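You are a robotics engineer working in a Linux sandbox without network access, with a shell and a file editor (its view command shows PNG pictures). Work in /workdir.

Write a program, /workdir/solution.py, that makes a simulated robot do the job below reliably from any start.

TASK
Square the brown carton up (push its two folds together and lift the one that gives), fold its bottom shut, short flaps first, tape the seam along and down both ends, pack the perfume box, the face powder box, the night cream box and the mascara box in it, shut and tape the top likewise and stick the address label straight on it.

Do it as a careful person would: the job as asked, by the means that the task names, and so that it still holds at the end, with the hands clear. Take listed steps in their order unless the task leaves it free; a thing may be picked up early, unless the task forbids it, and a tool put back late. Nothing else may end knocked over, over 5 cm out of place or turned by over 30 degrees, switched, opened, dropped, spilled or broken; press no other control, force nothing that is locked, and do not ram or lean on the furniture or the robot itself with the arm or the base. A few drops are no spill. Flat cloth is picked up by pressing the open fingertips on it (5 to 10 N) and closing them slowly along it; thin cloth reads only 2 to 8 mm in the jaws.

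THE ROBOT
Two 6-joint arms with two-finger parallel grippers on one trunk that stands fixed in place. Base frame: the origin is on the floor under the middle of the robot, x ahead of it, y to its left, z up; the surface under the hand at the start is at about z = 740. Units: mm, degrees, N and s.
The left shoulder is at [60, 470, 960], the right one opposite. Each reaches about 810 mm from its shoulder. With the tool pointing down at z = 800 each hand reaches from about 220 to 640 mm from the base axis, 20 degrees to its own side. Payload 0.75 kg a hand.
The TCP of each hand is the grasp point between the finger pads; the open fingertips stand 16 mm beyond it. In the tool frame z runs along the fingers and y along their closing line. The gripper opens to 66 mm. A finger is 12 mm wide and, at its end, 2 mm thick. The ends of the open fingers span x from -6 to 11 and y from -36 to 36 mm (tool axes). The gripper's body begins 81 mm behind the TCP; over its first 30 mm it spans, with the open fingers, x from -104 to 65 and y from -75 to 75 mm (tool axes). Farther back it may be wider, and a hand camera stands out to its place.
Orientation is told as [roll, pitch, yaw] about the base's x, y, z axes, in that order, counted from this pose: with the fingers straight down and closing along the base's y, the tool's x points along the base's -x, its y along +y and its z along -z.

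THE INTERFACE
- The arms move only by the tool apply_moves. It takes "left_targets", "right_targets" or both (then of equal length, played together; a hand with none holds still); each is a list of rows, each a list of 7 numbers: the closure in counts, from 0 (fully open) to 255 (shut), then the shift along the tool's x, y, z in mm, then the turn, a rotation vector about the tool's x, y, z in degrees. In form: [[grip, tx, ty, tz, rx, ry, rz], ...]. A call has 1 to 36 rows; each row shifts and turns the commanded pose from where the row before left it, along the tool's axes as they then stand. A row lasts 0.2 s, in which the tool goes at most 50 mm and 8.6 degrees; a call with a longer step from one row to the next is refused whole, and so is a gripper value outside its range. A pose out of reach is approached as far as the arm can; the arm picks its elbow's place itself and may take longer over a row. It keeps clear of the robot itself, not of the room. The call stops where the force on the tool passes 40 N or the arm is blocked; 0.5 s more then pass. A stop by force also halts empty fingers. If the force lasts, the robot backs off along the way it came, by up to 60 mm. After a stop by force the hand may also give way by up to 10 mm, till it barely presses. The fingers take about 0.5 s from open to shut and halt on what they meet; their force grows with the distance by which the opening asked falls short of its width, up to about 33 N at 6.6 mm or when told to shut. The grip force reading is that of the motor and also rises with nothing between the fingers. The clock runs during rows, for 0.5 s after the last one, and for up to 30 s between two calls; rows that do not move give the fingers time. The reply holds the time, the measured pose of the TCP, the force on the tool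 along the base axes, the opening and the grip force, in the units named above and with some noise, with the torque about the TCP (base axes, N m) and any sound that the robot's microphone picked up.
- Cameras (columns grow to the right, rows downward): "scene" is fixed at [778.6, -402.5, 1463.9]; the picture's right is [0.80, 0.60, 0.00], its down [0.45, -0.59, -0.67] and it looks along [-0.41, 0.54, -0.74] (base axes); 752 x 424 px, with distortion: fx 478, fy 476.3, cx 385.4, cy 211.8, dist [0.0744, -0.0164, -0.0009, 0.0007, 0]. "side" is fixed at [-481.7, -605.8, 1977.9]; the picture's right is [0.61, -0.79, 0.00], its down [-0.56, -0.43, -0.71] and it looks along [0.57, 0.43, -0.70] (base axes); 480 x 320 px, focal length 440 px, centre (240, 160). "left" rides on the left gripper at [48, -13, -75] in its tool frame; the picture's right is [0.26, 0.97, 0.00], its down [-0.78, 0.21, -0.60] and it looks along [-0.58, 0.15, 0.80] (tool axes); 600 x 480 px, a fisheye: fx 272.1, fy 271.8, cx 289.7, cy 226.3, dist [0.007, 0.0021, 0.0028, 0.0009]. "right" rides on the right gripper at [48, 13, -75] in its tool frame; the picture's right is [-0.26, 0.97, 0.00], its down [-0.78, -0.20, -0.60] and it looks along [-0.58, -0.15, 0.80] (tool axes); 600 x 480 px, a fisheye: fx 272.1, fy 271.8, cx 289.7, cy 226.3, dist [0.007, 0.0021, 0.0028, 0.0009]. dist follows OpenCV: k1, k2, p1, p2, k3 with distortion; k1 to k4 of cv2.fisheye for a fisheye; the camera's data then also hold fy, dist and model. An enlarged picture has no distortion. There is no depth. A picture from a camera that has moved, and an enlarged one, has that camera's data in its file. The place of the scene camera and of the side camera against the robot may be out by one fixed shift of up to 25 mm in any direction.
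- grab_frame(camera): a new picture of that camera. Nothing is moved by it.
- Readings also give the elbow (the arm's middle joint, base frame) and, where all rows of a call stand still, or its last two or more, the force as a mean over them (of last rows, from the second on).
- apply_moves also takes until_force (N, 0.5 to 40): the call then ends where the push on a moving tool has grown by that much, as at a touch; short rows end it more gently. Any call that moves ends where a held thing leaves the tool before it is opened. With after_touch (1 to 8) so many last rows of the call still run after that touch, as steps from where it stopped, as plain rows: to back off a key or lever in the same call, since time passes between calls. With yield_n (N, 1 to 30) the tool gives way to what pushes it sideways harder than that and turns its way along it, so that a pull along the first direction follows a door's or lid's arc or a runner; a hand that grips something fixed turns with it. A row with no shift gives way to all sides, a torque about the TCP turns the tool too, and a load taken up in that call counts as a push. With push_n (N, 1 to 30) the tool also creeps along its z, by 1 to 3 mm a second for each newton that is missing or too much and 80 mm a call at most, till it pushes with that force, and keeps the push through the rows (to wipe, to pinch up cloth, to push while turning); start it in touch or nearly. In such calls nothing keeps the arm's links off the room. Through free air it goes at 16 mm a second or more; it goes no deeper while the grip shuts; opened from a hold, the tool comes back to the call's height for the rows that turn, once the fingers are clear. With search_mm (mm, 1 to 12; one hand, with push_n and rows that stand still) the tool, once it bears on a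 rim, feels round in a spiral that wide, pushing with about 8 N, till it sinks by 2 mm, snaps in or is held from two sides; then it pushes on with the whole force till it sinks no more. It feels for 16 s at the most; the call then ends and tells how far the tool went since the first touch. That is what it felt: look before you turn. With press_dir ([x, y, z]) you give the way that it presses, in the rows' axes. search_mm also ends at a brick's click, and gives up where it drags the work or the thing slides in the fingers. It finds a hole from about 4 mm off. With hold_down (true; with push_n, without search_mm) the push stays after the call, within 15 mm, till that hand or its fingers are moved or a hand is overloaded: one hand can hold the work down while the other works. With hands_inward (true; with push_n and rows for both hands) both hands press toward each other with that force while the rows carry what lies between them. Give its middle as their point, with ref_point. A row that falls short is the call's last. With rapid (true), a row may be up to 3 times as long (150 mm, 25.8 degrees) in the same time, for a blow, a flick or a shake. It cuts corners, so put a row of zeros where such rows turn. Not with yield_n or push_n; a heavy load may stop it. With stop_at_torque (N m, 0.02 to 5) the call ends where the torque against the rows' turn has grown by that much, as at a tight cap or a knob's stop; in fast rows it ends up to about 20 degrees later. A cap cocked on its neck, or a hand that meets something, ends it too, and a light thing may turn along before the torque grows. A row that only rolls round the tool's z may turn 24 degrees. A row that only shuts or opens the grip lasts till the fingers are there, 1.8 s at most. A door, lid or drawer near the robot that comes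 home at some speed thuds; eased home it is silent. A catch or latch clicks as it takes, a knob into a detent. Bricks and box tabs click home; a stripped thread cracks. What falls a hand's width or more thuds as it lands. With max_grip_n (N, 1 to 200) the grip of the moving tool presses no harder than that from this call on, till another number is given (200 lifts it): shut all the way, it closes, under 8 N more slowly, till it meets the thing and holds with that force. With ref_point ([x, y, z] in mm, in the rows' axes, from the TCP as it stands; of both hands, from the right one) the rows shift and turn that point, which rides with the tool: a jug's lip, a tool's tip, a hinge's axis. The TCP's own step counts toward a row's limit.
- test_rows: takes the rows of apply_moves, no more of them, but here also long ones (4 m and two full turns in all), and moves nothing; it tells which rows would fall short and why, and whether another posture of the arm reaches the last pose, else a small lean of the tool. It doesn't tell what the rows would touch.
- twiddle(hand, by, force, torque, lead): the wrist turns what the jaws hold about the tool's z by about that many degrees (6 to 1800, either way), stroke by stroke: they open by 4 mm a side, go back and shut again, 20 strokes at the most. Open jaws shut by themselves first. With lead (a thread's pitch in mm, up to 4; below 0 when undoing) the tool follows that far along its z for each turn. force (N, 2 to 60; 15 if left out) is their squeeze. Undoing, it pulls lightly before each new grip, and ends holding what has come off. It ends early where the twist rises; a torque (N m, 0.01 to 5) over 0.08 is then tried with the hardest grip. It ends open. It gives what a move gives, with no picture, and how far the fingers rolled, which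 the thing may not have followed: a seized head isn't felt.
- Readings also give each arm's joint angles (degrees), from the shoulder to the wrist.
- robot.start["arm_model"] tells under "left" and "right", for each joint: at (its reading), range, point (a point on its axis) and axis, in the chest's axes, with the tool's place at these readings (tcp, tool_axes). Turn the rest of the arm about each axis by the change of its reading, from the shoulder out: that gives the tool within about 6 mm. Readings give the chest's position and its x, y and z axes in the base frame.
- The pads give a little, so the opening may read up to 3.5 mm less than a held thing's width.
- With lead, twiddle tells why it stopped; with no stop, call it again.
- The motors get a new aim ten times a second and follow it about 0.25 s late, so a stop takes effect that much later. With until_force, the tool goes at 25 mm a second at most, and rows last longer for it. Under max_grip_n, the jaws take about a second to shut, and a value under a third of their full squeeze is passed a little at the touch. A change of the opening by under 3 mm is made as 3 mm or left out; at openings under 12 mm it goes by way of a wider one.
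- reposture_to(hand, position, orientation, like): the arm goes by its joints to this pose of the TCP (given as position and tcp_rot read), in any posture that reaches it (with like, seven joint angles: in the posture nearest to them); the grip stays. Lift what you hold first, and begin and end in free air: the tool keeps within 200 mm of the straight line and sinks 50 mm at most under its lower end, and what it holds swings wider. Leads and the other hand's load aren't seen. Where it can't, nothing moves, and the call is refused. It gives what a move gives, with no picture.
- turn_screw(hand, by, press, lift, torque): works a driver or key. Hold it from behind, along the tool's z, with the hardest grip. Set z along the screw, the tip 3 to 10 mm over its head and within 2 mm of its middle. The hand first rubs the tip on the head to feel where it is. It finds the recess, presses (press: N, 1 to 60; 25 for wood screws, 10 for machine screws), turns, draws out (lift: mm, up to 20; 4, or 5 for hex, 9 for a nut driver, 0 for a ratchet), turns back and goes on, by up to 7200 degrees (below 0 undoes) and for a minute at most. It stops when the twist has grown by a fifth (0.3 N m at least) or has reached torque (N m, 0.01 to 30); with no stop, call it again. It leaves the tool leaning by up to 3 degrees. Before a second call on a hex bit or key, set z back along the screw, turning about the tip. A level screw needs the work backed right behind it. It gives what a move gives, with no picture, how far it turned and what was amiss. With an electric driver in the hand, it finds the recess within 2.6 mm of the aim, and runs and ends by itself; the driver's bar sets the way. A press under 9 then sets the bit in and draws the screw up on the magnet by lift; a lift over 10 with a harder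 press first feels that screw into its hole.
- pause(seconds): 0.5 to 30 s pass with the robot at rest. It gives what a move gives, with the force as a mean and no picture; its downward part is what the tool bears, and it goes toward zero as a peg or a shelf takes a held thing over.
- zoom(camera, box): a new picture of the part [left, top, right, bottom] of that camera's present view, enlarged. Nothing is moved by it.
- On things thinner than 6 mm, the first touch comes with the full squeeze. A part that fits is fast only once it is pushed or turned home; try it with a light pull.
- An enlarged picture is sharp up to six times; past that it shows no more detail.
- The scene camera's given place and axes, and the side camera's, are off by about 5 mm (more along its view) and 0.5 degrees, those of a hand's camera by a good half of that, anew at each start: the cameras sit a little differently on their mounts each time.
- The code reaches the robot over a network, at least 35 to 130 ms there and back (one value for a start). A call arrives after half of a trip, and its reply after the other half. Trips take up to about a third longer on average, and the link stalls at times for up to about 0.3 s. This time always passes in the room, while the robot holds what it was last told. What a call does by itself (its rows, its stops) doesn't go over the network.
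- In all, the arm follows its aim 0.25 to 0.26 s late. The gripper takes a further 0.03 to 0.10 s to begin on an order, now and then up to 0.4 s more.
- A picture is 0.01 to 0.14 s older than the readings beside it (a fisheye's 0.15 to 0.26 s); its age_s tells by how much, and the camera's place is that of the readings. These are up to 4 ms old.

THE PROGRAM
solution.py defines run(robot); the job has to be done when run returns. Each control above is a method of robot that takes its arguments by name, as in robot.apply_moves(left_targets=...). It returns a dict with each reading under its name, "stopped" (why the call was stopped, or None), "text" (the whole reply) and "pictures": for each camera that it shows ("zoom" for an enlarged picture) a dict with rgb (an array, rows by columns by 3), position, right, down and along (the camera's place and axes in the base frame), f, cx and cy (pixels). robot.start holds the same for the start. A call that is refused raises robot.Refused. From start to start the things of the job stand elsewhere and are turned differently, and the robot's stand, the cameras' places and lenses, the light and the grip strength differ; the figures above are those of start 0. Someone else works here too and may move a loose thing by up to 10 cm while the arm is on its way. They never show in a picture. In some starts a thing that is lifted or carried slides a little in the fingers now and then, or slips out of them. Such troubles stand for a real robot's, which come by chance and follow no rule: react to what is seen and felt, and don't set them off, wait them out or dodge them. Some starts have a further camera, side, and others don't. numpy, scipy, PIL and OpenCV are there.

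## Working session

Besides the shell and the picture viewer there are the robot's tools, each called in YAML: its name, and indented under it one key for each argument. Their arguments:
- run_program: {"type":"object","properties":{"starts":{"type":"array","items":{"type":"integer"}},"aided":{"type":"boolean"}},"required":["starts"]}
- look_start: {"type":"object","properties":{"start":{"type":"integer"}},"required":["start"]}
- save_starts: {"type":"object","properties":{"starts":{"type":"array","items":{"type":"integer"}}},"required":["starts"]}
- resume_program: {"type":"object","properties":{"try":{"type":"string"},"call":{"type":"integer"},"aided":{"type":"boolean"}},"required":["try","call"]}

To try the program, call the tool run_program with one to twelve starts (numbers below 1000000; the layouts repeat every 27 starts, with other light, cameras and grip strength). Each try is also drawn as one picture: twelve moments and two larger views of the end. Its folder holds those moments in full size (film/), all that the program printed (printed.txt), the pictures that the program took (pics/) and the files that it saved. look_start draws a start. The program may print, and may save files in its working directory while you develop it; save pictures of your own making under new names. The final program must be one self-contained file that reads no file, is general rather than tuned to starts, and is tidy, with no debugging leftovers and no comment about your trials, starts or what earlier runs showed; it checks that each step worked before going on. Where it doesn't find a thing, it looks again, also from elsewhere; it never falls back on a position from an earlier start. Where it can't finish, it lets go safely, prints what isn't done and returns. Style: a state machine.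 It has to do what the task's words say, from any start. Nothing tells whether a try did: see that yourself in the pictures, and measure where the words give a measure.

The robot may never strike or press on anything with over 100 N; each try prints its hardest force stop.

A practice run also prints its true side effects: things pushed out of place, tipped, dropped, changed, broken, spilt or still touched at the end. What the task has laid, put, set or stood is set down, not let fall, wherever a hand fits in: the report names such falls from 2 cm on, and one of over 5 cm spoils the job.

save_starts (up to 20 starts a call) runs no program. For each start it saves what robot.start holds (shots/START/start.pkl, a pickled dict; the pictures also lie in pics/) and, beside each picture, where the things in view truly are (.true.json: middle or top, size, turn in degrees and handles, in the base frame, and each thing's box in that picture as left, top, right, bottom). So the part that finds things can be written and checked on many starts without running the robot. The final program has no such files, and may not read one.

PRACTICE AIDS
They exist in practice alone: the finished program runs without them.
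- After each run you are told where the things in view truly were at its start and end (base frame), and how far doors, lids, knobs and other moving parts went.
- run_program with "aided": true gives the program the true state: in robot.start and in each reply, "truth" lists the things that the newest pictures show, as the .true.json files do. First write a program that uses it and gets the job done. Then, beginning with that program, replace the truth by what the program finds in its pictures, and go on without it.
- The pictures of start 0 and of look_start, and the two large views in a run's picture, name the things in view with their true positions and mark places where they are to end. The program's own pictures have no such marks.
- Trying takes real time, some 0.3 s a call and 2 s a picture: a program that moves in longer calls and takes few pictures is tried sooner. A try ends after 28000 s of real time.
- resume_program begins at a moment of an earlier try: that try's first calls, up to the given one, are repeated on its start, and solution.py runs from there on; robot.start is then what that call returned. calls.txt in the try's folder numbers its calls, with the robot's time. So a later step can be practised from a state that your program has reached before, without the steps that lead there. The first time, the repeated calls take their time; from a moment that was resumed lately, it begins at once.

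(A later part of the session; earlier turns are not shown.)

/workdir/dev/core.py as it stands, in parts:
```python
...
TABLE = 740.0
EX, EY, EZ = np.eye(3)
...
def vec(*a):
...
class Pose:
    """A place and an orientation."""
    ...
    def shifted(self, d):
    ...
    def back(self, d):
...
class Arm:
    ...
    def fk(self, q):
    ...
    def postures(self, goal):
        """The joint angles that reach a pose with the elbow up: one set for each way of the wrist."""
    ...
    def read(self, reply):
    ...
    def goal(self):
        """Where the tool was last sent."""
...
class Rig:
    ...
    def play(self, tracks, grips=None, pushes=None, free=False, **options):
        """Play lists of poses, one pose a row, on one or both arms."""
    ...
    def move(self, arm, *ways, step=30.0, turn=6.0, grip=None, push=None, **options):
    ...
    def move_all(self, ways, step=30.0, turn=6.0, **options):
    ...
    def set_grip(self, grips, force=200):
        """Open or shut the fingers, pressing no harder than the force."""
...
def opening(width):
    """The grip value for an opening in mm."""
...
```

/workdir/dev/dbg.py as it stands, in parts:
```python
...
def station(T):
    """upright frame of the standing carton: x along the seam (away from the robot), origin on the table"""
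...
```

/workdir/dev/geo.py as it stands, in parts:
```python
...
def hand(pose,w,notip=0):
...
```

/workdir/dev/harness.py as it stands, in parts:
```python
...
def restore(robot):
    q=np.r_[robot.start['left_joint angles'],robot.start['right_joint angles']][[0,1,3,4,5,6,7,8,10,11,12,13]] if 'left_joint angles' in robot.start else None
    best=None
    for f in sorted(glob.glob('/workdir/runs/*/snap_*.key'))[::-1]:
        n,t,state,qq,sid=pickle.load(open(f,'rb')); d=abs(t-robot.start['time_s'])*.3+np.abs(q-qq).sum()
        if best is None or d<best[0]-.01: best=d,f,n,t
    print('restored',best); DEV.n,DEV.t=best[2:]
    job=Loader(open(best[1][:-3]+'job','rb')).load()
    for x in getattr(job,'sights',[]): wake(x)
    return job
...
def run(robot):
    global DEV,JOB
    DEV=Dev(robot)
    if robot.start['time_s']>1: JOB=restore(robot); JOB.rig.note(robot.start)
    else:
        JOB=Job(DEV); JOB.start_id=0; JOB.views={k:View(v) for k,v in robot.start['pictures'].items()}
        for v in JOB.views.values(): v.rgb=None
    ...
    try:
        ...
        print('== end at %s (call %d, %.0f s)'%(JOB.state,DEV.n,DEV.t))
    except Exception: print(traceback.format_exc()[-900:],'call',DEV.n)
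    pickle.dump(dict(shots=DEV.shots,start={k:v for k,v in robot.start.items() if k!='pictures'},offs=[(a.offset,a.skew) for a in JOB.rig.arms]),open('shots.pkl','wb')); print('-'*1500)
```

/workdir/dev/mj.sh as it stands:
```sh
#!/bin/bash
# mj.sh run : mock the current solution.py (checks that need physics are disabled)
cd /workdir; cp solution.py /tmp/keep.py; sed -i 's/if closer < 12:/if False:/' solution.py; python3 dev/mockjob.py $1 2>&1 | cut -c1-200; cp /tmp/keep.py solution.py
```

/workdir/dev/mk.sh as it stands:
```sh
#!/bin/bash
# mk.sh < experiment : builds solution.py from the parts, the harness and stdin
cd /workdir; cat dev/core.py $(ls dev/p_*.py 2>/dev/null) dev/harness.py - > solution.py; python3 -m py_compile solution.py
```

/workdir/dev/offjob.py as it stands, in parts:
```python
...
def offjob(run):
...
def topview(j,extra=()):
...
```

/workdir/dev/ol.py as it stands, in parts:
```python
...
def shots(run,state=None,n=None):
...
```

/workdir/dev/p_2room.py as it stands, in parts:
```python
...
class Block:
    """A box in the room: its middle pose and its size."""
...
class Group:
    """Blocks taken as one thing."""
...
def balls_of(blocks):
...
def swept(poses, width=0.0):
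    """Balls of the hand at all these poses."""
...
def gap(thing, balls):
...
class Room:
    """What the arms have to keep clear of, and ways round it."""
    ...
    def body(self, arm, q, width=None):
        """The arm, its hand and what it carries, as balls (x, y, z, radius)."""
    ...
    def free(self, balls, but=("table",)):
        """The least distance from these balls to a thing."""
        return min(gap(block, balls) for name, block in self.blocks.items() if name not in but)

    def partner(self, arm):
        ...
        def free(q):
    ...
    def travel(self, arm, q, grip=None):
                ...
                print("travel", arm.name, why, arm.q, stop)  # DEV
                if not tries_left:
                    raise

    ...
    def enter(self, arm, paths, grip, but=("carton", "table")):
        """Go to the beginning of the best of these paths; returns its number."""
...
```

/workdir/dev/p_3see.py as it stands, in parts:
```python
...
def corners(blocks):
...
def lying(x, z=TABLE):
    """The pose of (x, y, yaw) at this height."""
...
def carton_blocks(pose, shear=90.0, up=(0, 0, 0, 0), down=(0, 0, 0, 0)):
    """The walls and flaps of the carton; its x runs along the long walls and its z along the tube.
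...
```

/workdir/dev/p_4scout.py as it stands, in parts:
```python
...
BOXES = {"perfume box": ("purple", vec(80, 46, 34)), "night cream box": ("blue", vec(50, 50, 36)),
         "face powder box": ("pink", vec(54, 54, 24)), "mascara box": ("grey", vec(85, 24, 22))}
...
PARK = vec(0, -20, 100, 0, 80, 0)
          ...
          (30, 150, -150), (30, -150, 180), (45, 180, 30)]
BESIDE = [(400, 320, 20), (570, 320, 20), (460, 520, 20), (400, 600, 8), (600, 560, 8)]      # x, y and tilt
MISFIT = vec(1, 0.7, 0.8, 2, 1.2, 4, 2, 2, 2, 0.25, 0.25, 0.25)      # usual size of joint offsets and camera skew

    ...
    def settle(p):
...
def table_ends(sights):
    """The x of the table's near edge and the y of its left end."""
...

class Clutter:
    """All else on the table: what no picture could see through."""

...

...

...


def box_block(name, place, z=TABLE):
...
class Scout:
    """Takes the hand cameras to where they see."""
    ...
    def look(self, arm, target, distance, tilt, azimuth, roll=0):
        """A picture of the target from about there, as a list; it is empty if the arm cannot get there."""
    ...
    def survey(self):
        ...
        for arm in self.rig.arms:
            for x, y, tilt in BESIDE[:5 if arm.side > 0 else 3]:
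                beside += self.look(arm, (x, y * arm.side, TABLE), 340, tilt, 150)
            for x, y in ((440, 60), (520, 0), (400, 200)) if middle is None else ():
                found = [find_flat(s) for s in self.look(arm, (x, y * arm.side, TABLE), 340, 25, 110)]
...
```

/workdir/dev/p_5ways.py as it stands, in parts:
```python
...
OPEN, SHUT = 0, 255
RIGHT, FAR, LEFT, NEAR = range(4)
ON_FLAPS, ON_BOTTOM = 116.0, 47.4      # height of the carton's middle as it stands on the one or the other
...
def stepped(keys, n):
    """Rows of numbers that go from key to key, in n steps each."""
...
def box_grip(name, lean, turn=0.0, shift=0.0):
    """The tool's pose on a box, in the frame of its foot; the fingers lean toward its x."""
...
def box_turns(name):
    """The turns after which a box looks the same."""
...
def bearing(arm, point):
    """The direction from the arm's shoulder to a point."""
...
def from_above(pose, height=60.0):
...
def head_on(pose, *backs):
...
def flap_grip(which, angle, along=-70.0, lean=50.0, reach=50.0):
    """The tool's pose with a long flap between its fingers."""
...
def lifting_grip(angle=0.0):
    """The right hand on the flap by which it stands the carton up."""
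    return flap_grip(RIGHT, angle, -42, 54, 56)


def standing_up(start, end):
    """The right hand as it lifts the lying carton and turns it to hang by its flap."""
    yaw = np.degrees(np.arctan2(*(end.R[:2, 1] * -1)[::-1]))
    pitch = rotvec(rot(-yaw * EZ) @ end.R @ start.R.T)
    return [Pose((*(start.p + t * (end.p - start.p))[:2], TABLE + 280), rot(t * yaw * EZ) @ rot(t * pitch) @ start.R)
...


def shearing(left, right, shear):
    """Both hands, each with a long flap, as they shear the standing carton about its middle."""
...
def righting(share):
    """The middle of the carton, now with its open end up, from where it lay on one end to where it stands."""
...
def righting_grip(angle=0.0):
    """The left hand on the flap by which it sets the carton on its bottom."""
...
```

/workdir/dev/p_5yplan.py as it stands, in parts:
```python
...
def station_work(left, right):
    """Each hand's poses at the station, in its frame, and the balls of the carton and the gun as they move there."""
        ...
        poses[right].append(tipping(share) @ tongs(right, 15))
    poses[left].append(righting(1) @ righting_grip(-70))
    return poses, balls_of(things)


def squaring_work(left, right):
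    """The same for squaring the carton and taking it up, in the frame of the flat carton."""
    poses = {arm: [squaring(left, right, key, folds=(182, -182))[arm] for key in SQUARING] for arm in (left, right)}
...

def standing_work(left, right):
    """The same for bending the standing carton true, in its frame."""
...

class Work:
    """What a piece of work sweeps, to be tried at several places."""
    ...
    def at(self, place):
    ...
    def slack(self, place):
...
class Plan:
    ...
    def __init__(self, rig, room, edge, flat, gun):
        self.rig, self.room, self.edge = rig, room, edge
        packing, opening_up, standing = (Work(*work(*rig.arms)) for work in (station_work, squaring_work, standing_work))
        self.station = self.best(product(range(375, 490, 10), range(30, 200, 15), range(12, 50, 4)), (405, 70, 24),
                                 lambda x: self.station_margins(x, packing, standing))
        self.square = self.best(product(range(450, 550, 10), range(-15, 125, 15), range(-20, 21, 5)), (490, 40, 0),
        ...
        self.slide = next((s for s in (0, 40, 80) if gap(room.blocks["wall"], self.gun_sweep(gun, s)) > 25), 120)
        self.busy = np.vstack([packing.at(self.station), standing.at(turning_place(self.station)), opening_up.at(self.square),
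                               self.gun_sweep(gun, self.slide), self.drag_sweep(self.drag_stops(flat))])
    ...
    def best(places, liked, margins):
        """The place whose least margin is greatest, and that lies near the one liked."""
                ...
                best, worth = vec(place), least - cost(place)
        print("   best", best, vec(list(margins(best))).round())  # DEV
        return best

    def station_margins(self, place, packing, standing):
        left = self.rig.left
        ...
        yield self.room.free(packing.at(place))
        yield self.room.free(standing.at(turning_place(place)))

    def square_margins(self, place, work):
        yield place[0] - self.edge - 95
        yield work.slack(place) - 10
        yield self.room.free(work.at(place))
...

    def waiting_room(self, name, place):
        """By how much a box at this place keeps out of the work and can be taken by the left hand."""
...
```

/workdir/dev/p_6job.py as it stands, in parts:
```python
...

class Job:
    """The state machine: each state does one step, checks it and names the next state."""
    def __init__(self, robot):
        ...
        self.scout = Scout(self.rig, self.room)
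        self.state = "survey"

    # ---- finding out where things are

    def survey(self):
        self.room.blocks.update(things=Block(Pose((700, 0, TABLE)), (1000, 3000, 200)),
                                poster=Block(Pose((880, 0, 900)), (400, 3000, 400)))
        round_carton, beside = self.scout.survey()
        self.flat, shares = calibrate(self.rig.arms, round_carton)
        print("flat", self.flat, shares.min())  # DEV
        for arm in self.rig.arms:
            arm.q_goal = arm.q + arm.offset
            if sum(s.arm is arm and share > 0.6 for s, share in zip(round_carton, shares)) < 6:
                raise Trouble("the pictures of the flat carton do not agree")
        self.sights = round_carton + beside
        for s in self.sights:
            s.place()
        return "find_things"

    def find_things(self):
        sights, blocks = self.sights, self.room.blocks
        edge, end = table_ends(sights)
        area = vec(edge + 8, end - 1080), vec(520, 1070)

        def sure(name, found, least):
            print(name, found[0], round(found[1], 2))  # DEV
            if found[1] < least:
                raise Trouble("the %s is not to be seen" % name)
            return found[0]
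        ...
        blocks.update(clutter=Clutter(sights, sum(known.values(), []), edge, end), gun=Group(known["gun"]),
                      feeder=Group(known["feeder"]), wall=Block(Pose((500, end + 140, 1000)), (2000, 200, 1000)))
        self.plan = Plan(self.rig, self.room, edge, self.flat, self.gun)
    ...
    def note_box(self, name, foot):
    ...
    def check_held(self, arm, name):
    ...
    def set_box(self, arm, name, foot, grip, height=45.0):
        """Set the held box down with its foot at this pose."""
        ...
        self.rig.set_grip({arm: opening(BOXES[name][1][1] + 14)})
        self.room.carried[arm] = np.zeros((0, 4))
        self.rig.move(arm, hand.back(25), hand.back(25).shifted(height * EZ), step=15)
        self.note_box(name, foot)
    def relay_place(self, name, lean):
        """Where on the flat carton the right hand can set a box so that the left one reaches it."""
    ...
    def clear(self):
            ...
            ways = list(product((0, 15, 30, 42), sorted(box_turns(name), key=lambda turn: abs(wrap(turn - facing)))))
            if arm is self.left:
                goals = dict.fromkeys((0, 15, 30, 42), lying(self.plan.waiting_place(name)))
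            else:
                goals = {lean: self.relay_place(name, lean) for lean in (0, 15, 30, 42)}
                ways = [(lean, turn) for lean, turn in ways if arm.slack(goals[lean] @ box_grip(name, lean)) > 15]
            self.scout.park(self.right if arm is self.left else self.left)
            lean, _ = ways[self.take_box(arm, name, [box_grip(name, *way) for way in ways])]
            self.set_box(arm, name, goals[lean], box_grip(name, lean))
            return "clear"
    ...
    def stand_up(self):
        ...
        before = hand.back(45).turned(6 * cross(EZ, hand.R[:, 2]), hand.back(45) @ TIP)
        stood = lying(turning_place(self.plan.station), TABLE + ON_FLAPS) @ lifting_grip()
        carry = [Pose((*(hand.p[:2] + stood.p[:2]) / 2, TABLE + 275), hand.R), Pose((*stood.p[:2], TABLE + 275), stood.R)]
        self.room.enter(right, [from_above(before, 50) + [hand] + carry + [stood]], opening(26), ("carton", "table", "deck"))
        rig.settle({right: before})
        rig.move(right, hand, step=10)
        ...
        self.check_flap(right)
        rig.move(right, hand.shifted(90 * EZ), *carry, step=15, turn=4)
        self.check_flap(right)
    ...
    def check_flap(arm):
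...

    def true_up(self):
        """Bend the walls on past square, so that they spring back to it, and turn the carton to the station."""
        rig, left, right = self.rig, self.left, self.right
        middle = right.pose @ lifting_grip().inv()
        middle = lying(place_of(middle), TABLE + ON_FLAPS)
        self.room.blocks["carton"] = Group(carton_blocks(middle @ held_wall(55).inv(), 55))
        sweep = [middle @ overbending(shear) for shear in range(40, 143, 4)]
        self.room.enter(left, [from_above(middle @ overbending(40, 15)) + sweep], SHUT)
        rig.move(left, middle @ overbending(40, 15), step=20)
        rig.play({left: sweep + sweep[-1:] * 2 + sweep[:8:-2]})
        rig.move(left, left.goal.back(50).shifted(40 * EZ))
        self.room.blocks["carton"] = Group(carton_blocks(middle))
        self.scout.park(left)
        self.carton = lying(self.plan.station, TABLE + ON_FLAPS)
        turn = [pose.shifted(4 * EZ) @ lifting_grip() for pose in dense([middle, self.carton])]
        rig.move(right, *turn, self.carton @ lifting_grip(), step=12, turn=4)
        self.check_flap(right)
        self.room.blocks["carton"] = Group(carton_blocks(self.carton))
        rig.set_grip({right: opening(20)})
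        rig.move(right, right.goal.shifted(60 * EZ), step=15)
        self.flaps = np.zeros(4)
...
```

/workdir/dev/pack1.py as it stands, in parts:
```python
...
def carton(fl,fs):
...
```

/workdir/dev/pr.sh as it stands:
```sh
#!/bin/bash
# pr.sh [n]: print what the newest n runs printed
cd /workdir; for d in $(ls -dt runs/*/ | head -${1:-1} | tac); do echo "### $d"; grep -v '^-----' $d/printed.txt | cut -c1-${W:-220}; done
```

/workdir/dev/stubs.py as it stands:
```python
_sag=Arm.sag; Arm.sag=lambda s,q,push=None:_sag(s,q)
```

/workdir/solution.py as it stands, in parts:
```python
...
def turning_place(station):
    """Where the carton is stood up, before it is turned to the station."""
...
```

```bash
cd /workdir && python3 - <<'E'
s=open('dev/p_5ways.py').read()
s=s.replace("flap_grip(RIGHT, angle, -42, 54, 56)","flap_grip(RIGHT, angle, -44, 53, 57)").replace("def standing_up(start, end):","def standing_up(start, end, yaw):").replace("    yaw = np.degrees(np.arctan2(*(end.R[:2, 1] * -1)[::-1]))\n","")
open('dev/p_5ways.py','w').write(s)
s=open('dev/p_5yplan.py').read()
a=s.index('def standing_work'); b=s.index('class Work'); s=s[:a]+s[b:]
s=s.replace('''    poses[left].append(righting(1) @ righting_grip(-70))
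''','''    poses[left].append(righting(1) @ righting_grip(-70))
    for shear in (50, 138):
        things += carton_blocks(Pose(ON_FLAPS * EZ), shear)
        for arm, pose in shearing(left, right, shear).items():
            poses[arm].append(pose.shifted(ON_FLAPS * EZ))
''')
s=s.replace("packing, opening_up, standing = (Work(*work(*rig.arms)) for work in (station_work, squaring_work, standing_work))","packing, opening_up = Work(*station_work(*rig.arms)), Work(*squaring_work(*rig.arms))")
s=s.replace("x, packing, standing)","x, packing)").replace("place, packing, standing)","place, packing)").replace(" standing.at(turning_place(self.station)),","").replace("        yield self.room.free(standing.at(turning_place(place)))\n","")
s=s.replace("yield work.slack(place) - 10","yield work.slack(place) - 20")
open('dev/p_5yplan.py','w').write(s)
s=open('dev/p_6job.py').read()
a=s.index('        stood = lying(turning_place'); b=s.index('        rig.settle({right: before})')
s=s[:a]+'''        self.carton = lying(self.plan.station, TABLE + ON_FLAPS)
        stood = self.carton @ shearing(*rig.arms, 57)[right]
        carry = standing_up(hand, stood, self.plan.station[2] - 90)
        self.room.enter(right, [from_above(before, 50) + [hand] + carry + [stood]], opening(26), ("carton", "table", "deck"))
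'''+s[b:]
s=s.replace("rig.move(right, hand.shifted(90 * EZ), *carry, step=15, turn=4)","rig.move(right, *carry, step=15, turn=4)")
a=s.index('    def true_up')
s=s[:a]+'''    def true_up(self):
        """With a long flap in each hand, bend the walls on past square, so that they spring back to it."""
        rig, left = self.rig, self.left

        def hands(shear, lift=0.0):
            return {arm: self.carton.shifted(lift * EZ) @ pose for arm, pose in shearing(*rig.arms, shear).items()}

        self.room.blocks["carton"] = Group(carton_blocks(self.carton, 57))
        self.room.enter(left, [head_on(hands(57)[left], 55) + [hands(138)[left]]], OPEN)
        rig.move(left, hands(57)[left], step=12)
        rig.set_grip({left: SHUT})
        self.check_flap(left)
        keys = stepped([(57, 0), (60, 4), (100, 4), (138, 4), (138, 4), (110, 4), (88, 2), (88, 0)], 6)
        rig.play({arm: [hands(*key)[arm] for key in keys] for arm in rig.arms})
        rig.set_grip(dict.fromkeys(rig.arms, opening(20)))
        rig.move_all({arm: [arm.goal.shifted(50 * EZ)] for arm in rig.arms}, 15)
        self.room.blocks["carton"] = Group(carton_blocks(self.carton))
        self.flaps = np.zeros(4)
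        return "fold_short_flaps"
'''
open('dev/p_6job.py','w').write(s)
E
echo "END='fold_short_flaps'
def after(j):
    if j.state not in('find_things','clear'): tell()" | dev/mk.sh; for n in 6 18 12 22; do dev/mj.sh 073_start$n | grep -v enter | sed -n '/== square/,$p;/best/p;/Troub/p' | head -20; done
```

```text
   best [385. 105.  24.] [ 56.  41. 317.  10.   9.]
   best [470.  90.  -5.] [111.  10.   1.]
   best [355.  360.  -20.5] [28. 40. 19. 40. 30.]
   best [325.  585.  -21.5] [20. 24. 65. 41. 54.]
   best [415.  555.   13.5] [ 78. 102.  15.  15.  22.]
   best [400.  630.   25.2] [89. 95. 57. 17. 16.]
== square (call 147, 229 s)
   square [ 3.9 10.6] {'rests': (np.float64(3.877327669694873), np.float64(14.050837083618319)), 'folds': array([ 169.1, -167.7])}
   closer 18.968536948488236
== stand_up (call 161, 263 s)
   carton [470.  90.  -5.  45.   0.] 1 [ 0.  0. -0.  0.  0.]
== true_up (call 187, 323 s)
== end at fold_short_flaps (call 195, 344 s)
--------------------------------------------------------------------------------------------------------------------------------------------------------------------------------------------------------
   best [395.  30.  32.] [ 26.  60. 346.  15.  11.]
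   best [470.  45.   0.] [71. 32. 14.]
   best [370. 375. -17.] [ 38.  16.  23. 107.  99.]
   best [370.  465.   -0.9] [24. 34. 20. 22. 34.]
   best [370.  570.   17.9] [40. 17. 26. 19. 20.]
    raise Trouble("the %s arm does not reach %s" % (arm.name, paths[0][-1].p.round()))
sol.Trouble: the left arm does not reach [371. 570. 766.]
   best [375.  75.  32.] [ 90.  90. 348.  12.   8.]
   best [480.  30.  -5.] [165.  44.   5.]
   best [355.  555.   16.1] [21. 97. 36. 19. 23.]
   best [460. 555.  12.] [123. 191.  37.  17.  18.]
== square (call 102, 179 s)
   square [ 4.  10.5] {'rests': (np.float64(3.9759738311136825), np.float64(13.65471539956764)), 'folds': array([ 169.1, -167.8])}
   closer 18.240740504939595
== stand_up (call 115, 212 s)
   carton [480.  30.  -5.  45.   0.] 1 [ 0.  0. -0.  0.  0.]
== true_up (call 142, 272 s)
== end at fold_short_flaps (call 150, 293 s)
--------------------------------------------------------------------------------------------------------------------------------------------------------------------------------------------------------
   best [395.  90.  24.] [ 58.  29. 316.  15.  15.]
   best [450.  90.   5.] [83.  6.  7.]
   best [325.  315.   14.7] [38. 17. 17. 27. 51.]
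   best [490.  420.   -6.6] [147. 169.  19.  49.  26.]
   best [520.  345.  -15.2] [105. 210.  15.  20.  47.]
    raise Trouble("the %s arm does not reach %s" % (arm.name, paths[0][-1].p.round()))
sol.Trouble: the left arm does not reach [516. 346. 766.]
```

```bash
cd /workdir && python3 - <<'E'
s=open('dev/p_5yplan.py').read()
a=s.index('    def waiting_room')
s=s[:a]+'''    def waiting_room(self, name, place, lean=0):
        """By how much a box at this place keeps out of the work, and leaves the left hand room to set and take it."""
        left, foot, block = self.rig.left, lying(place), box_block(name, place)
        yield corners([block])[:, 0].min() - self.edge - 5
        yield left.slack(foot @ box_grip(name, 0)) - 25
        yield gap(block, self.busy)
        yield self.room.free(balls_of([block]), ("table", "carton", name)) - 8
        hands = [foot @ box_grip(name, max(lean, 15), turn) for turn in ([0] if lean else box_turns(name))]
        yield max(min(self.room.free(swept([hand], 66), ("table", "carton", name)),
                      max([q[4] - 10 for q in left.postures(hand) if abs(q[5]) < 160] + [-99])) for hand in hands)

    def waiting_place(self, name, lean):
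        places = [(x, y, bearing(self.rig.left, (x, y)) + turn)
                  for x, y, turn in product(range(250, 660, 15), range(120, 640, 15), (0, -40, 40, -80, 80))]
        return self.best(places, (330, 450, 0), lambda x: self.waiting_room(name, x, max(lean, 1)))
'''
s=s.replace('''        print("   best", best, vec(list(margins(best))).round())  # DEV''','''        print("   best", best, vec(list(margins(best))).round(), Room.worst)  # DEV''')
open('dev/p_5yplan.py','w').write(s)
s=open('dev/p_2room.py').read()
s=s.replace('''        return min(gap(block, balls) for name, block in self.blocks.items() if name not in but)
''','''        Room.worst = min((gap(block, balls), name) for name, block in self.blocks.items() if name not in but)[1]  # DEV
        return min(gap(block, balls) for name, block in self.blocks.items() if name not in but)
''')
open('dev/p_2room.py','w').write(s)
s=open('dev/p_6job.py').read()
s=s.replace('''            if arm is self.left:
                goals = dict.fromkeys((0, 15, 30, 42), lying(self.plan.waiting_place(name)))
            else:
                goals = {lean: self.relay_place(name, lean) for lean in (0, 15, 30, 42)}
                ways = [(lean, turn) for lean, turn in ways if arm.slack(goals[lean] @ box_grip(name, lean)) > 15]
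''','''            if arm is self.right:
                ways = [(lean, turn) for lean, turn in ways if arm.slack(self.relay_place(name, lean) @ box_grip(name, lean)) > 15]
''').replace("            self.set_box(arm, name, goals[lean], box_grip(name, lean))","""            goal = lying(self.plan.waiting_place(name, lean)) if arm is self.left else self.relay_place(name, lean)
            self.set_box(arm, name, goal, box_grip(name, lean))""")
open('dev/p_6job.py','w').write(s)
E
echo "END='fold_short_flaps'
def after(j):
    if j.state not in('find_things','clear'): tell()" | dev/mk.sh; for n in 6 18 12 22; do dev/mj.sh 073_start$n | grep -v enter | sed -n '/== end/p;/best/p;/Troub/p' | head -20; done
```

```text
   best [385. 105.  24.] [ 56.  41. 317.  10.   9.] deck
   best [470.  90.  -5.] [111.  10.   1.] feeder
   best [385.  330.   16.7] [ 71. 224.  19.  70.  13.] gun
   best [415.  585.  -22.1] [113. 205.  24.  43.  15.] wall
   best [325.  570.  -59.3] [ 24. 297.  54.  21.  20.] night cream box
   best [565.  360.  -12.3] [264.  60.  15.  40.  20.] gun
== end at fold_short_flaps (call 187, 335 s)
   best [395.  30.  32.] [ 26.  60. 346.  15.  11.] clutter
   best [470.  45.   0.] [71. 32. 14.] deck
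   best [385.  330.   16.7] [ 31. 224.  14.  92.  13.] deck
   best [385.  600.  -18.2] [ 42. 228.  25.  17.  26.] gun
   best [475.  390.   29.1] [123. 155.  14.  14.  20.] night cream box
== end at fold_short_flaps (call 147, 282 s)
   best [375.  75.  32.] [ 90.  90. 348.  12.   8.] deck
   best [480.  30.  -5.] [165.  44.   5.] feeder
   best [430.  555.  -27.1] [169. 198.  19.  34.  15.] wall
   best [280.  555.  -58.9] [ 23. 344.  57.  13.  14.] deck
== end at fold_short_flaps (call 150, 288 s)
   best [395.  90.  24.] [ 58.  29. 316.  15.  15.] deck
   best [450.  90.   5.] [83.  6.  7.] deck
   best [340. 345.  56.] [ 22. 273.  16.  45.  23.] deck
   best [505.  405.   -8.3] [200. 127.  23.  57.  16.] gun
   best [595.  390.   -8.5] [274.  36.  62.  16.  29.] gun
   best [430.  390.   67.8] [118. 201.   6.   6.   5.] perfume box
== end at fold_short_flaps (call 160, 294 s)
```

run_program:
  starts: [6,12]
  aided: true

```text
start 6: the program ran to its end; ended at 24 s after 17 calls; force stops 0; side effects: none; picture: runs/074_start6/film.png
truly, at the start (base frame, mm): brown carton middle [414.0, 111.0, 742.0], turned -11.0 degrees; perfume box middle [448.0, 323.0, 757.0], turned 32.0 degrees; brown carton inside top [406.0, 72.0, 813.0], turned -11.0 degrees; face powder box middle [319.0, -188.0, 752.0], turned -19.0 degrees; night cream box middle [650.0, 291.0, 758.0], turned -28.0 degrees; mascara box middle [366.0, -92.0, 751.0], turned 139.0 degrees; address label middle [512.0, -186.0, 815.0], turned -61.0 degrees; brown carton left top flap middle [400.0, 193.0, 748.0], turned to 0.0 degrees (shut 90.0, open 0.0); brown carton front top flap middle [430.0, 191.0, 742.0], turned to 0.0 degrees (shut 90.0, open 0.0); brown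 carton left wall middle [385.0, 117.0, 748.0], turned to 2.0 degrees (shut 90.0, open 0.0); brown carton left bottom flap middle [369.0, 41.0, 748.0], turned to 0.0 degrees (shut 90.0, open 0.0); brown carton front bottom flap middle [398.0, 31.0, 742.0], turned to 0.0 degrees (shut 90.0, open 0.0); brown carton back top flap middle [567.0, 163.0, 751.0], turned to 0.0 degrees (shut 90.0, open 0.0); brown carton back wall middle [551.0, 83.0, 751.0], turned to 178.0 degrees (shut 90.0, open 0.0); brown carton back bottom flap middle [535.0, 4.0, 751.0], turned to 0.0 degrees (shut 90.0, open 0.0); red tape gun middle [507.0, 484.0, 769.0], turned 6.0 degrees
truly, at the end (base frame, mm): brown carton middle [414.0, 111.0, 742.0], turned -11.0 degrees; perfume box middle [448.0, 323.0, 757.0], turned 32.0 degrees; brown carton inside top [406.0, 72.0, 813.0], turned -11.0 degrees; face powder box middle [319.0, -188.0, 752.0], turned -19.0 degrees; night cream box middle [650.0, 291.0, 758.0], turned -28.0 degrees; mascara box middle [366.0, -92.0, 751.0], turned 139.0 degrees; address label middle [512.0, -186.0, 815.0], turned -61.0 degrees; red tape gun middle [507.0, 484.0, 769.0], turned 6.0 degrees; purple sponge pack middle [355.0, -360.0, 785.0], turned -90.0 degrees; hook rack sign middle [395.0, -575.0, 766.0], turned -90.0 degrees; pink sponge pack middle [455.0, -360.0, 785.0], turned -90.0 degrees; notched bar middle [330.0, -575.0, 749.0], turned -90.0 degrees; orange sponge pack middle [555.0, -360.0, 785.0], turned -90.0 degrees; hook rack base middle [515.0, -575.0, 751.0], turned -90.0 degrees
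truly, parts that move: brown carton left top flap turns from 90 (shut) to 0 (open) degrees: 0 at the start, 0 to 0 on the way, 0 at the end; brown carton front top flap turns from 90 (shut) to 0 (open) degrees: 0 at the start, 0 to 0 on the way, 0 at the end; brown carton left wall turns from 90 (shut) to 0 (open) degrees: 2 at the start, 2 to 2 on the way, 2 at the end; brown carton left bottom flap turns from 90 (shut) to 0 (open) degrees: 0 at the start, 0 to 0 on the way, 0 at the end; brown carton front bottom flap turns from 90 (shut) to 0 (open) degrees: 0 at the start, 0 to 0 on the way, 0 at the end; brown carton back top flap turns from 90 (shut) to 0 (open) degrees: 0 at the start, 0 to 0 on the way, 0 at the end; brown carton back wall turns from 90 (shut) to 0 (open) degrees: 178 at the start, 178 to 178 on the way, 178 at the end; brown carton back bottom flap turns from 90 (shut) to 0 (open) degrees: 0 at the start, 0 to 0 on the way, 0 at the end
e it was sent [-25.2  11.   90.9   6.6  92.4  -8.4] [-29.6  10.7  90.    4.4  91.1  -9.7]
~^^
  File "solution.py", line 1101, in survey
    beside += self.look(arm, (x, y * arm.side, TABLE), 340, tilt, 150)
              ~~~~~~~~~^^^^^^^^^^^^^^^^^^^^^^^^^^^^^^^^^^^^^^^^^^^^^^^
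  File "solution.py", line 1076, in look
    self.room.travel(arm, q, 0)
    ~~~~~~~~~~~~~~~~^^^^^^^^^^^
  File "solution.py", line 612, in travel
    self.rig.swing(arm, stop, grip)
    ~~~~~~~~~~~~~~^^^^^^^^^^^^^^^^^
  File "solution.py", line 357, in swing
    self.glide(arm, q, grip)
    ~~~~~~~~~~^^^^^^^^^^^^^^
  File "solution.py", line 369, in glide
    self.confirm(arm)
    ~~~~~~~~~~~~^^^^^
  File "solution.py", line 386, in confirm
    self.regain("the %s arm is not where it was sent" % arm.name, arm)
    ~~~~~~~~~~~^^^^^^^^^^^^^^^^^^^^^^^^^^^^^^^^^^^^^^^^^^^^^^^^^^^^^^^
  File "solution.py", line 333, in regain
    raise Stopped(why)
<run_path>.Stopped: the left arm is not where it was sent
 call 17
------------------------------------------------------------------------------------------------------------------------------------------------------------------------------------------------------------------------------------------------------------------------------------------------------------------------------------------------------------------------------------------------------------------------------------------------------------------------------------------------------------------------------------------------------------------------------------------------------------------------------------------------------------------------------------------------------------------------------------------------------------------------------------------------------------------------------------------------------------------------------------------------------------------------------------------------------------------------------------------------------------------------------------------------------------------------------------------------------------------------------------------------------------------------------------------------------------------------------------------------------------------------------------------------------------------------------------------------------------------------------------------------------------------------------------------------------------------------------------------------------------------------------------------------------------

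start 12: the program ran to its end; ended at 20 s after 14 calls; force stops 0; side effects: none; picture: runs/074_start12/film.png
truly, at the start (base frame, mm): brown carton middle [395.0, 105.0, 742.0], turned -90.0 degrees; perfume box middle [305.0, 270.0, 757.0], turned -90.0 degrees; brown carton inside top [355.0, 105.0, 813.0], turned -90.0 degrees; face powder box middle [562.0, -62.0, 752.0], turned -126.0 degrees; night cream box middle [405.0, 298.0, 758.0], turned -77.0 degrees; mascara box middle [415.0, -295.0, 751.0], turned -61.0 degrees; address label middle [513.0, -240.0, 815.0], turned -90.0 degrees; brown carton back wall middle [395.0, -35.0, 751.0], turned to 178.0 degrees (shut 90.0, open 0.0); red tape gun middle [424.0, 410.0, 769.0], turned 0.0 degrees; brown carton back bottom flap middle [314.0, -35.0, 751.0], turned to 0.0 degrees (shut 90.0, open 0.0); brown carton back top flap middle [476.0, -35.0, 751.0], turned to 0.0 degrees (shut 90.0, open 0.0); brown carton left wall middle [395.0, 135.0, 748.0], turned to 2.0 degrees (shut 90.0, open 0.0); brown carton left bottom flap middle [318.0, 135.0, 748.0], turned to 0.0 degrees (shut 90.0, open 0.0); brown carton left top flap middle [472.0, 135.0, 748.0], turned to 0.0 degrees (shut 90.0, open 0.0); label feeder middle [576.0, -240.0, 777.0], turned -90.0 degrees; brown carton front bottom flap middle [314.0, 105.0, 742.0], turned to 0.0 degrees (shut 90.0, open 0.0)
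truly, at the end (base frame, mm): brown carton middle [395.0, 105.0, 742.0], turned -90.0 degrees; perfume box middle [305.0, 270.0, 757.0], turned -90.0 degrees; brown carton inside top [355.0, 105.0, 813.0], turned -90.0 degrees; face powder box middle [562.0, -62.0, 752.0], turned -126.0 degrees; night cream box middle [405.0, 298.0, 758.0], turned -77.0 degrees; mascara box middle [415.0, -295.0, 751.0], turned -61.0 degrees; address label middle [513.0, -240.0, 815.0], turned -90.0 degrees; red tape gun middle [424.0, 410.0, 769.0], turned 0.0 degrees; pink sponge pack middle [405.0, -410.0, 785.0], turned -90.0 degrees; purple sponge pack middle [305.0, -410.0, 785.0], turned -90.0 degrees; orange sponge pack middle [505.0, -410.0, 785.0], turned -90.0 degrees; hook rack sign middle [345.0, -625.0, 766.0], turned -90.0 degrees; hook rack base middle [465.0, -625.0, 751.0], turned -90.0 degrees; notched bar middle [280.0, -625.0, 749.0], turned -90.0 degrees
truly, parts that move: brown carton back wall turns from 90 (shut) to 0 (open) degrees: 178 at the start, 178 to 178 on the way, 178 at the end; brown carton back bottom flap turns from 90 (shut) to 0 (open) degrees: 0 at the start, 0 to 0 on the way, 0 at the end; brown carton back top flap turns from 90 (shut) to 0 (open) degrees: 0 at the start, 0 to 0 on the way, 0 at the end; brown carton left wall turns from 90 (shut) to 0 (open) degrees: 2 at the start, 2 to 2 on the way, 2 at the end; brown carton left bottom flap turns from 90 (shut) to 0 (open) degrees: 0 at the start, 0 to 0 on the way, 0 at the end; brown carton left top flap turns from 90 (shut) to 0 (open) degrees: 0 at the start, 0 to 0 on the way, 0 at the end; brown carton front bottom flap turns from 90 (shut) to 0 (open) degrees: 0 at the start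, 0 to 0 on the way, 0 at the end; brown carton front top flap turns from 90 (shut) to 0 (open) degrees: 0 at the start, 0 to 0 on the way, 0 at the end
e it was sent [-20.3   4.7  99.6  13.5  79.4 -22.6] [-24.1   4.8  99.8  12.   79.5 -19.6]
~^^
  File "solution.py", line 1101, in survey
    beside += self.look(arm, (x, y * arm.side, TABLE), 340, tilt, 150)
              ~~~~~~~~~^^^^^^^^^^^^^^^^^^^^^^^^^^^^^^^^^^^^^^^^^^^^^^^
  File "solution.py", line 1076, in look
    self.room.travel(arm, q, 0)
    ~~~~~~~~~~~~~~~~^^^^^^^^^^^
  File "solution.py", line 612, in travel
    self.rig.swing(arm, stop, grip)
    ~~~~~~~~~~~~~~^^^^^^^^^^^^^^^^^
  File "solution.py", line 357, in swing
    self.glide(arm, q, grip)
    ~~~~~~~~~~^^^^^^^^^^^^^^
  File "solution.py", line 369, in glide
    self.confirm(arm)
    ~~~~~~~~~~~~^^^^^
  File "solution.py", line 386, in confirm
    self.regain("the %s arm is not where it was sent" % arm.name, arm)
    ~~~~~~~~~~~^^^^^^^^^^^^^^^^^^^^^^^^^^^^^^^^^^^^^^^^^^^^^^^^^^^^^^^
  File "solution.py", line 333, in regain
    raise Stopped(why)
<run_path>.Stopped: the left arm is not where it was sent
 call 14
------------------------------------------------------------------------------------------------------------------------------------------------------------------------------------------------------------------------------------------------------------------------------------------------------------------------------------------------------------------------------------------------------------------------------------------------------------------------------------------------------------------------------------------------------------------------------------------------------------------------------------------------------------------------------------------------------------------------------------------------------------------------------------------------------------------------------------------------------------------------------------------------------------------------------------------------------------------------------------------------------------------------------------------------------------------------------------------------------------------------------------------------------------------------------------------------------------------------------------------------------------------------------------------------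------------------------------------------------------------------------------------------------------------------------------------------------------------------------------------------------------------------------------------------------------------
```

```bash
cd /workdir && tail -4 runs/074_start12/calls.txt | cut -c1-250; ls runs/074_start12/film; cat > /tmp/a.py <<'E'
exec(open('/workdir/dev/geo.py').read())
for q,q2 in (([-25.2,11,90.9,6.6,92.4,-8.4],[-29.6,10.7,90,4.4,91.1,-9.7]),([-20.3,4.7,99.6,13.5,79.4,-22.6],[-24.1,4.8,99.8,12,79.5,-19.6])):
    for x in (q,q2): b=room.body(L,vec(x),66); print(L.fk(vec(x)).p,(b[:,1]+b[:,3]).max())
E
python3 /tmp/a.py; python3 dev/m.py v/a.png 2 1400 $(ls runs/074_start12/film/*|tail -1) $(ls runs/074_start6/film/*|tail -1)
```

```text
11 16.8 s apply_moves
12 18.2 s pause
13 19.0 s apply_moves
14 20.4 s pause
00_0s.png
01_0s.png
02_5s.png
03_5s.png
04_5s.png
05_11s.png
06_11s.png
07_16s.png
08_16s.png
09_16s.png
10_20s.png
11_20s.png
[395.9 602.5 989. ] 702.6494132138583
[388.  638.5 993. ] 734.663072715609
[416.7 552.9 985.9] 652.2360298956979
[407.  580.3 983.3] 679.6364232433351
```

```bash
cd /workdir && python3 - <<'E'
s=open('dev/p_4scout.py').read()
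s=s.replace('''            for x, y, tilt in BESIDE[:5 if arm.side > 0 else 3]:
                beside += self.look(arm, (x, y * arm.side, TABLE), 340, tilt, 150)
''','''            for x, y, *view in BESIDE[:5 if arm.side > 0 else 3]:
                beside += self.look(arm, (x, y * arm.side, TABLE), 340, *view)
''')
a=s.index('BESIDE = '); b=s.index('MISFIT = ')
s=s[:a]+'BESIDE = [(400, 320, 20, 150), (570, 320, 20, 150), (460, 500, 20, -150), (430, 580, 10, 180, -80), (620, 580, 15, 180, -80)]\n'+s[b:]
open('dev/p_4scout.py','w').write(s)
s=open('dev/p_6job.py').read()
s=s.replace("poster=Block(Pose((880, 0, 900)), (400, 3000, 400)))","poster=Block(Pose((880, 0, 900)), (400, 3000, 400)), wall=wall_beyond(620))").replace("wall=Block(Pose((500, end + 140, 1000)), (2000, 200, 1000)))","wall=wall_beyond(end))")
open('dev/p_6job.py','w').write(s)
s=open('dev/p_4scout.py').read()
s=s.replace('''class Clutter:''','''def wall_beyond(end):
    return Block(Pose((500, end + 115, 1000)), (2000, 200, 1000))


class Clutter:''')
open('dev/p_4scout.py','w').write(s)
E
cat > /tmp/a.py <<'E'
exec(open('/workdir/dev/geo.py').read())
room.blocks.update(things=Block(Pose((700, 0, TABLE)), (1000, 3000, 200)),poster=Block(Pose((880, 0, 900)), (400, 3000, 400)), wall=wall_beyond(620))
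sc=Scout(g,room); L.q_goal=R.q_goal=PARK; room.travel=lambda a,q,gr: print(q.round(),(a.fk(q)@(48,-13,-75)).round(),room.body(a,q,66)[:,1].max().round()); sc.shot=lambda a:0
for x,y,*v in BESIDE: print(sc.look(L,(x,y,TABLE),340,*v))
for n in (6,12,18,22): S,A=shots('073_start%d'%n,'survey'); print(n,table_ends(S))
E
python3 /tmp/a.py
echo "END='fold_short_flaps'
def after(j):
    if j.state not in('find_things','clear'): tell()" | dev/mk.sh
```

```text
[ 18. -10. 115.   3.  71.  -7.] [ 299.  378. 1059.] 469.0
[0]
[10. 21. 75.  5. 81. -7.] [ 469.  378. 1060.] 460.0
[0]
[  5.  -1. 106.  -9.  75.  12.] [ 359.  442. 1060.] 533.0
[0]
[ -6.  -9. 115. -17.  62. -91.] [ 370.  580. 1075.] 601.0
[0]
[ -4.  18.  82. -17.  62. -95.] [ 532.  580. 1069.] 602.0
[0]
6 (np.float64(264.0), np.float64(676.0))
12 (np.float64(220.0), np.float64(632.0))
18 (np.float64(304.0), np.float64(716.0))
22 (np.float64(272.0), np.float64(716.0))
```

run_program:
  starts: [6]
  aided: true

```text
start 6: the program ran to its end; ended at 199 s after 115 calls; force stops 0; side effects: none; picture: runs/075_start6/film.png
truly, at the start (base frame, mm): brown carton middle [414.0, 111.0, 742.0], turned -11.0 degrees; perfume box middle [448.0, 323.0, 757.0], turned 32.0 degrees; brown carton inside top [406.0, 72.0, 813.0], turned -11.0 degrees; face powder box middle [319.0, -188.0, 752.0], turned -19.0 degrees; night cream box middle [650.0, 291.0, 758.0], turned -28.0 degrees; mascara box middle [366.0, -92.0, 751.0], turned 139.0 degrees; address label middle [512.0, -186.0, 815.0], turned -61.0 degrees; brown carton left top flap middle [400.0, 193.0, 748.0], turned to 0.0 degrees (shut 90.0, open 0.0); brown carton front top flap middle [430.0, 191.0, 742.0], turned to 0.0 degrees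 (shut 90.0, open 0.0); brown carton left wall middle [385.0, 117.0, 748.0], turned to 2.0 degrees (shut 90.0, open 0.0); brown carton left bottom flap middle [369.0, 41.0, 748.0], turned to 0.0 degrees (shut 90.0, open 0.0); brown carton front bottom flap middle [398.0, 31.0, 742.0], turned to 0.0 degrees (shut 90.0, open 0.0); brown carton back top flap middle [567.0, 163.0, 751.0], turned to 0.0 degrees (shut 90.0, open 0.0); brown carton back wall middle [551.0, 83.0, 751.0], turned to 178.0 degrees (shut 90.0, open 0.0); brown carton back bottom flap middle [535.0, 4.0, 751.0], turned to 0.0 degrees (shut 90.0, open 0.0); red tape gun middle [507.0, 484.0, 769.0], turned 6.0 degrees
truly, at the end (base frame, mm): brown carton middle [414.0, 111.0, 742.0], turned -11.0 degrees; perfume box middle [415.0, 573.0, 757.0], turned 65.0 degrees; brown carton inside top [406.0, 72.0, 813.0], turned -11.0 degrees; face powder box middle [319.0, -188.0, 752.0], turned -19.0 degrees; night cream box middle [730.0, 312.0, 758.0], turned -33.0 degrees; mascara box middle [366.0, -92.0, 751.0], turned 139.0 degrees; address label middle [512.0, -186.0, 815.0], turned -61.0 degrees; brown carton right top flap middle [596.0, 153.0, 744.0], turned to 0.1 degrees (shut 90.0, open 0.0); brown carton back top flap middle [567.0, 163.0, 751.0], turned to 0.0 degrees (shut 90.0, open 0.0); brown carton back wall middle [551.0, 83.0, 751.0], turned to 178.0 degrees (shut 90.0, open 0.0); red tape gun middle [507.0, 484.0, 769.0], turned 6.0 degrees; brown carton front top flap middle [430.0, 191.0, 742.0], turned to 0.0 degrees (shut 90.0, open 0.0); brown carton left top flap middle [400.0, 193.0, 748.0], turned to 0.0 degrees (shut 90.0, open 0.0); carton leaflet middle [772.0, 16.0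, 873.0], turned -87.0 degrees; brown carton right bottom flap middle [566.0, 2.0, 744.0], turned to -0.0 degrees (shut 90.0, open 0.0); brown carton back bottom flap middle [535.0, 4.0, 751.0], turned to 0.0 degrees (shut 90.0, open 0.0)
truly, parts that move: brown carton left top flap turns from 90 (shut) to 0 (open) degrees: 0 at the start, 0 to 0 on the way, 0 at the end; brown carton front top flap turns from 90 (shut) to 0 (open) degrees: 0 at the start, 0 to 0 on the way, 0 at the end; brown carton left wall turns from 90 (shut) to 0 (open) degrees: 2 at the start, 2 to 2 on the way, 2 at the end; brown carton left bottom flap turns from 90 (shut) to 0 (open) degrees: 0 at the start, 0 to 0 on the way, 0 at the end; brown carton front bottom flap turns from 90 (shut) to 0 (open) degrees: 0 at the start, 0 to 0 on the way, 0 at the end; brown carton back top flap turns from 90 (shut) to 0 (open) degrees: 0 at the start, 0 to 0 on the way, 0 at the end; brown carton back wall turns from 90 (shut) to 0 (open) degrees: 178 at the start, 178 to 178 on the way, 178 at the end; brown carton back bottom flap turns from 90 (shut) to 0 (open) degrees: 0 at the start, 0 to 0 on the way, 0 at the end
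fume box [1.8 0.6 0. ] 0.95
   best [415.  570.  -24.3] [100. 209.  20.  23.  15.] wall
   enter left 0 [-15.  19. 115.  -0.  46. -40.] [-15.  26. 115.  -0.  39. -40.] 31
== clear (call 106, 185 s)
   enter left 4 [ 16.  45.  61.   3.  60. -13.] [ 16.  57.  54.   4.  55. -13.] 29
   box night cream box [ 1.1 -0.5  0.2] 0.96
Traceback (most recent call last):
  File "solution.py", line 1814, in run
    else: JOB.state=getattr(JOB,JOB.state)()
                    ~~~~~~~~~~~~~~~~~~~~~~^^
  File "solution.py", line 1598, in clear
    lean, _ = ways[self.take_box(arm, name, [box_grip(name, *way) for way in ways])]
                   ~~~~~~~~~~~~~^^^^^^^^^^^^^^^^^^^^^^^^^^^^^^^^^^^^^^^^^^^^^^^^^^^
  File "solution.py", line 1557, in take_box
    self.check_held(arm, name)
    ~~~~~~~~~~~~~~~^^^^^^^^^^^
  File "solution.py", line 1564, in check_held
    raise Trouble("the %s is not in the %s hand" % (name, arm.name))
<run_path>.Trouble: the night cream box is not in the left hand
 call 115
---------------------------------------------------------------------------------------------------------------------------------------------------------------------------------------------------------------------------------------------------------------------------------------------------------------------------------------------------------------------------------------------------------------------------------------------------------------------------------------------------------------------------------------------------------------------------------------------------------------------------------------------------------------------------------------------------------------------------------------------------------------------------------------------------------------------------------------------------------------------------------------------------------------------------------------------------------------------------------------------------------------------------------------------------------------------------------------------------------------------------------------------------------------------------------------------------------------------------------------------------------------------------------------------------------------------------------------------------------------------------------------------------------------------------------------------------------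---------------------------------------------------------------------------------------------------
```

```bash
cd /workdir && dev/pr.sh 1 | cut -c1-170
```

```text
### runs/075_start6/
== survey (call 0, 0 s)
flat [481.1  94.3  78.9] 0.8571428571428571
== find_things (call 85, 147 s)
tape gun [416.  453.9   6.4] 0.86
label [ 512.  -189.3  209.1] 0.61
perfume box [445.1 319.2 122.1] 0.88
night cream box [647.3 289.   62.5] 0.9
face powder box [ 319.4 -193.1   72.8] 0.76
mascara box [366.1 -95.5  49. ] 0.77
   best [385.  90.  28.] [56. 61. 10. 15. 12.] deck
   best [470.  90.  -5.] [111.  10.   1.] feeder
== clear (call 86, 155 s)
   enter left 0 [ 22.  21. 101.  -0.  58. -36.] [ 22.  31. 104.  -0.  44. -36.] 70
   box perfume box [1.8 0.6 0. ] 0.95
   best [415.  570.  -24.3] [100. 209.  20.  23.  15.] wall
   enter left 0 [-15.  19. 115.  -0.  46. -40.] [-15.  26. 115.  -0.  39. -40.] 31
== clear (call 106, 185 s)
   enter left 4 [ 16.  45.  61.   3.  60. -13.] [ 16.  57.  54.   4.  55. -13.] 29
   box night cream box [ 1.1 -0.5  0.2] 0.96
Traceback (most recent call last):
  File "solution.py", line 1814, in run
    else: JOB.state=getattr(JOB,JOB.state)()
                    ~~~~~~~~~~~~~~~~~~~~~~^^
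  File "solution.py", line 1598, in clear
    lean, _ = ways[self.take_box(arm, name, [box_grip(name, *way) for way in ways])]
                   ~~~~~~~~~~~~~^^^^^^^^^^^^^^^^^^^^^^^^^^^^^^^^^^^^^^^^^^^^^^^^^^^
  File "solution.py", line 1557, in take_box
    self.check_held(arm, name)
    ~~~~~~~~~~~~~~~^^^^^^^^^^^
  File "solution.py", line 1564, in check_held
    raise Trouble("the %s is not in the %s hand" % (name, arm.name))
<run_path>.Trouble: the night cream box is not in the left hand
 call 115
```

```bash
cd /workdir && python3 - <<'E'
s=open('dev/p_6job.py').read()
s=s.replace('''        self.state = "survey"

''','''        self.state = "survey"
        self.troubles = Counter()
        self.holding = dict.fromkeys(self.rig.arms)

    def advance(self):
        state = self.state
        try:
            self.state = getattr(self, state)()
        except Trouble as why:
            print("%s: %s" % (state, why))
            self.troubles[state] += 1
            if self.troubles[state] > 3: raise  # DEV
            self.state = BACK_TO.get(state, state)
            self.back_off()

    def back_off(self):
        """After a step that failed, get both hands free and off the work."""
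        for arm in self.rig.arms:
            name = self.holding[arm]
            if name in BOXES:
                self.note_box(name, lying((*arm.pose.p[:2], 0)))
            self.holding[arm], self.room.carried[arm] = None, np.zeros((0, 4))
            if arm.pose.p[2] < TABLE + 260:
                if arm.grip > 200:
                    self.rig.set_grip({arm: opening(arm.width + 14)})
                self.rig.move(arm, arm.pose.back(35), arm.pose.back(35).shifted(40 * EZ), step=15)

''',1).replace('''class Job:''','''BACK_TO = {"square": "drag"}      # where to take up the job again after a state has failed


class Job:''').replace('''        self.check_held(arm, name)
        self.room.carried''','''        self.check_held(arm, name)
        self.holding[arm] = name
        self.room.carried''').replace('''        self.room.carried[arm] = np.zeros((0, 4))
        self.rig.move(arm, hand.back(25)''','''        self.holding[arm], self.room.carried[arm] = None, np.zeros((0, 4))
        self.rig.move(arm, hand.back(25)''')
open('dev/p_6job.py','w').write(s)
s=open('dev/core.py').read()
s="from collections import Counter\n"+s
open('dev/core.py','w').write(s)
s=open('dev/p_2room.py').read()
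s=s.replace("if not tries_left:","if not tries_left or (len(self.carried[arm]) and arm.width < 0.8):")
open('dev/p_2room.py','w').write(s)
s=open('dev/harness.py').read()
s=s.replace("    for x in getattr(job","    for k,v in Job(DEV).__dict__.items() if 'arm_model' in robot.start else (('troubles',Counter()),('holding',dict.fromkeys(job.rig.arms))):\n        if k not in job.__dict__: setattr(job,k,dict.fromkeys(job.rig.arms) if k=='holding' else v)\n    for x in getattr(job").replace("traceback.format_exc()[-900:]","''.join(l for l in traceback.format_exc().splitlines(1) if '^' not in l and '~~' not in l)[-600:]")
open('dev/harness.py','w').write(s)
E
cat dev/pr.sh; echo "END='fold_short_flaps'
def after(j):
    if j.state not in('find_things','clear'): tell()" | dev/mk.sh
```

```text
#!/bin/bash
# pr.sh [n]: print what the newest n runs printed
cd /workdir; for d in $(ls -dt runs/*/ | head -${1:-1} | tac); do echo "### $d"; grep -v '^-----' $d/printed.txt | cut -c1-${W:-220}; done
```

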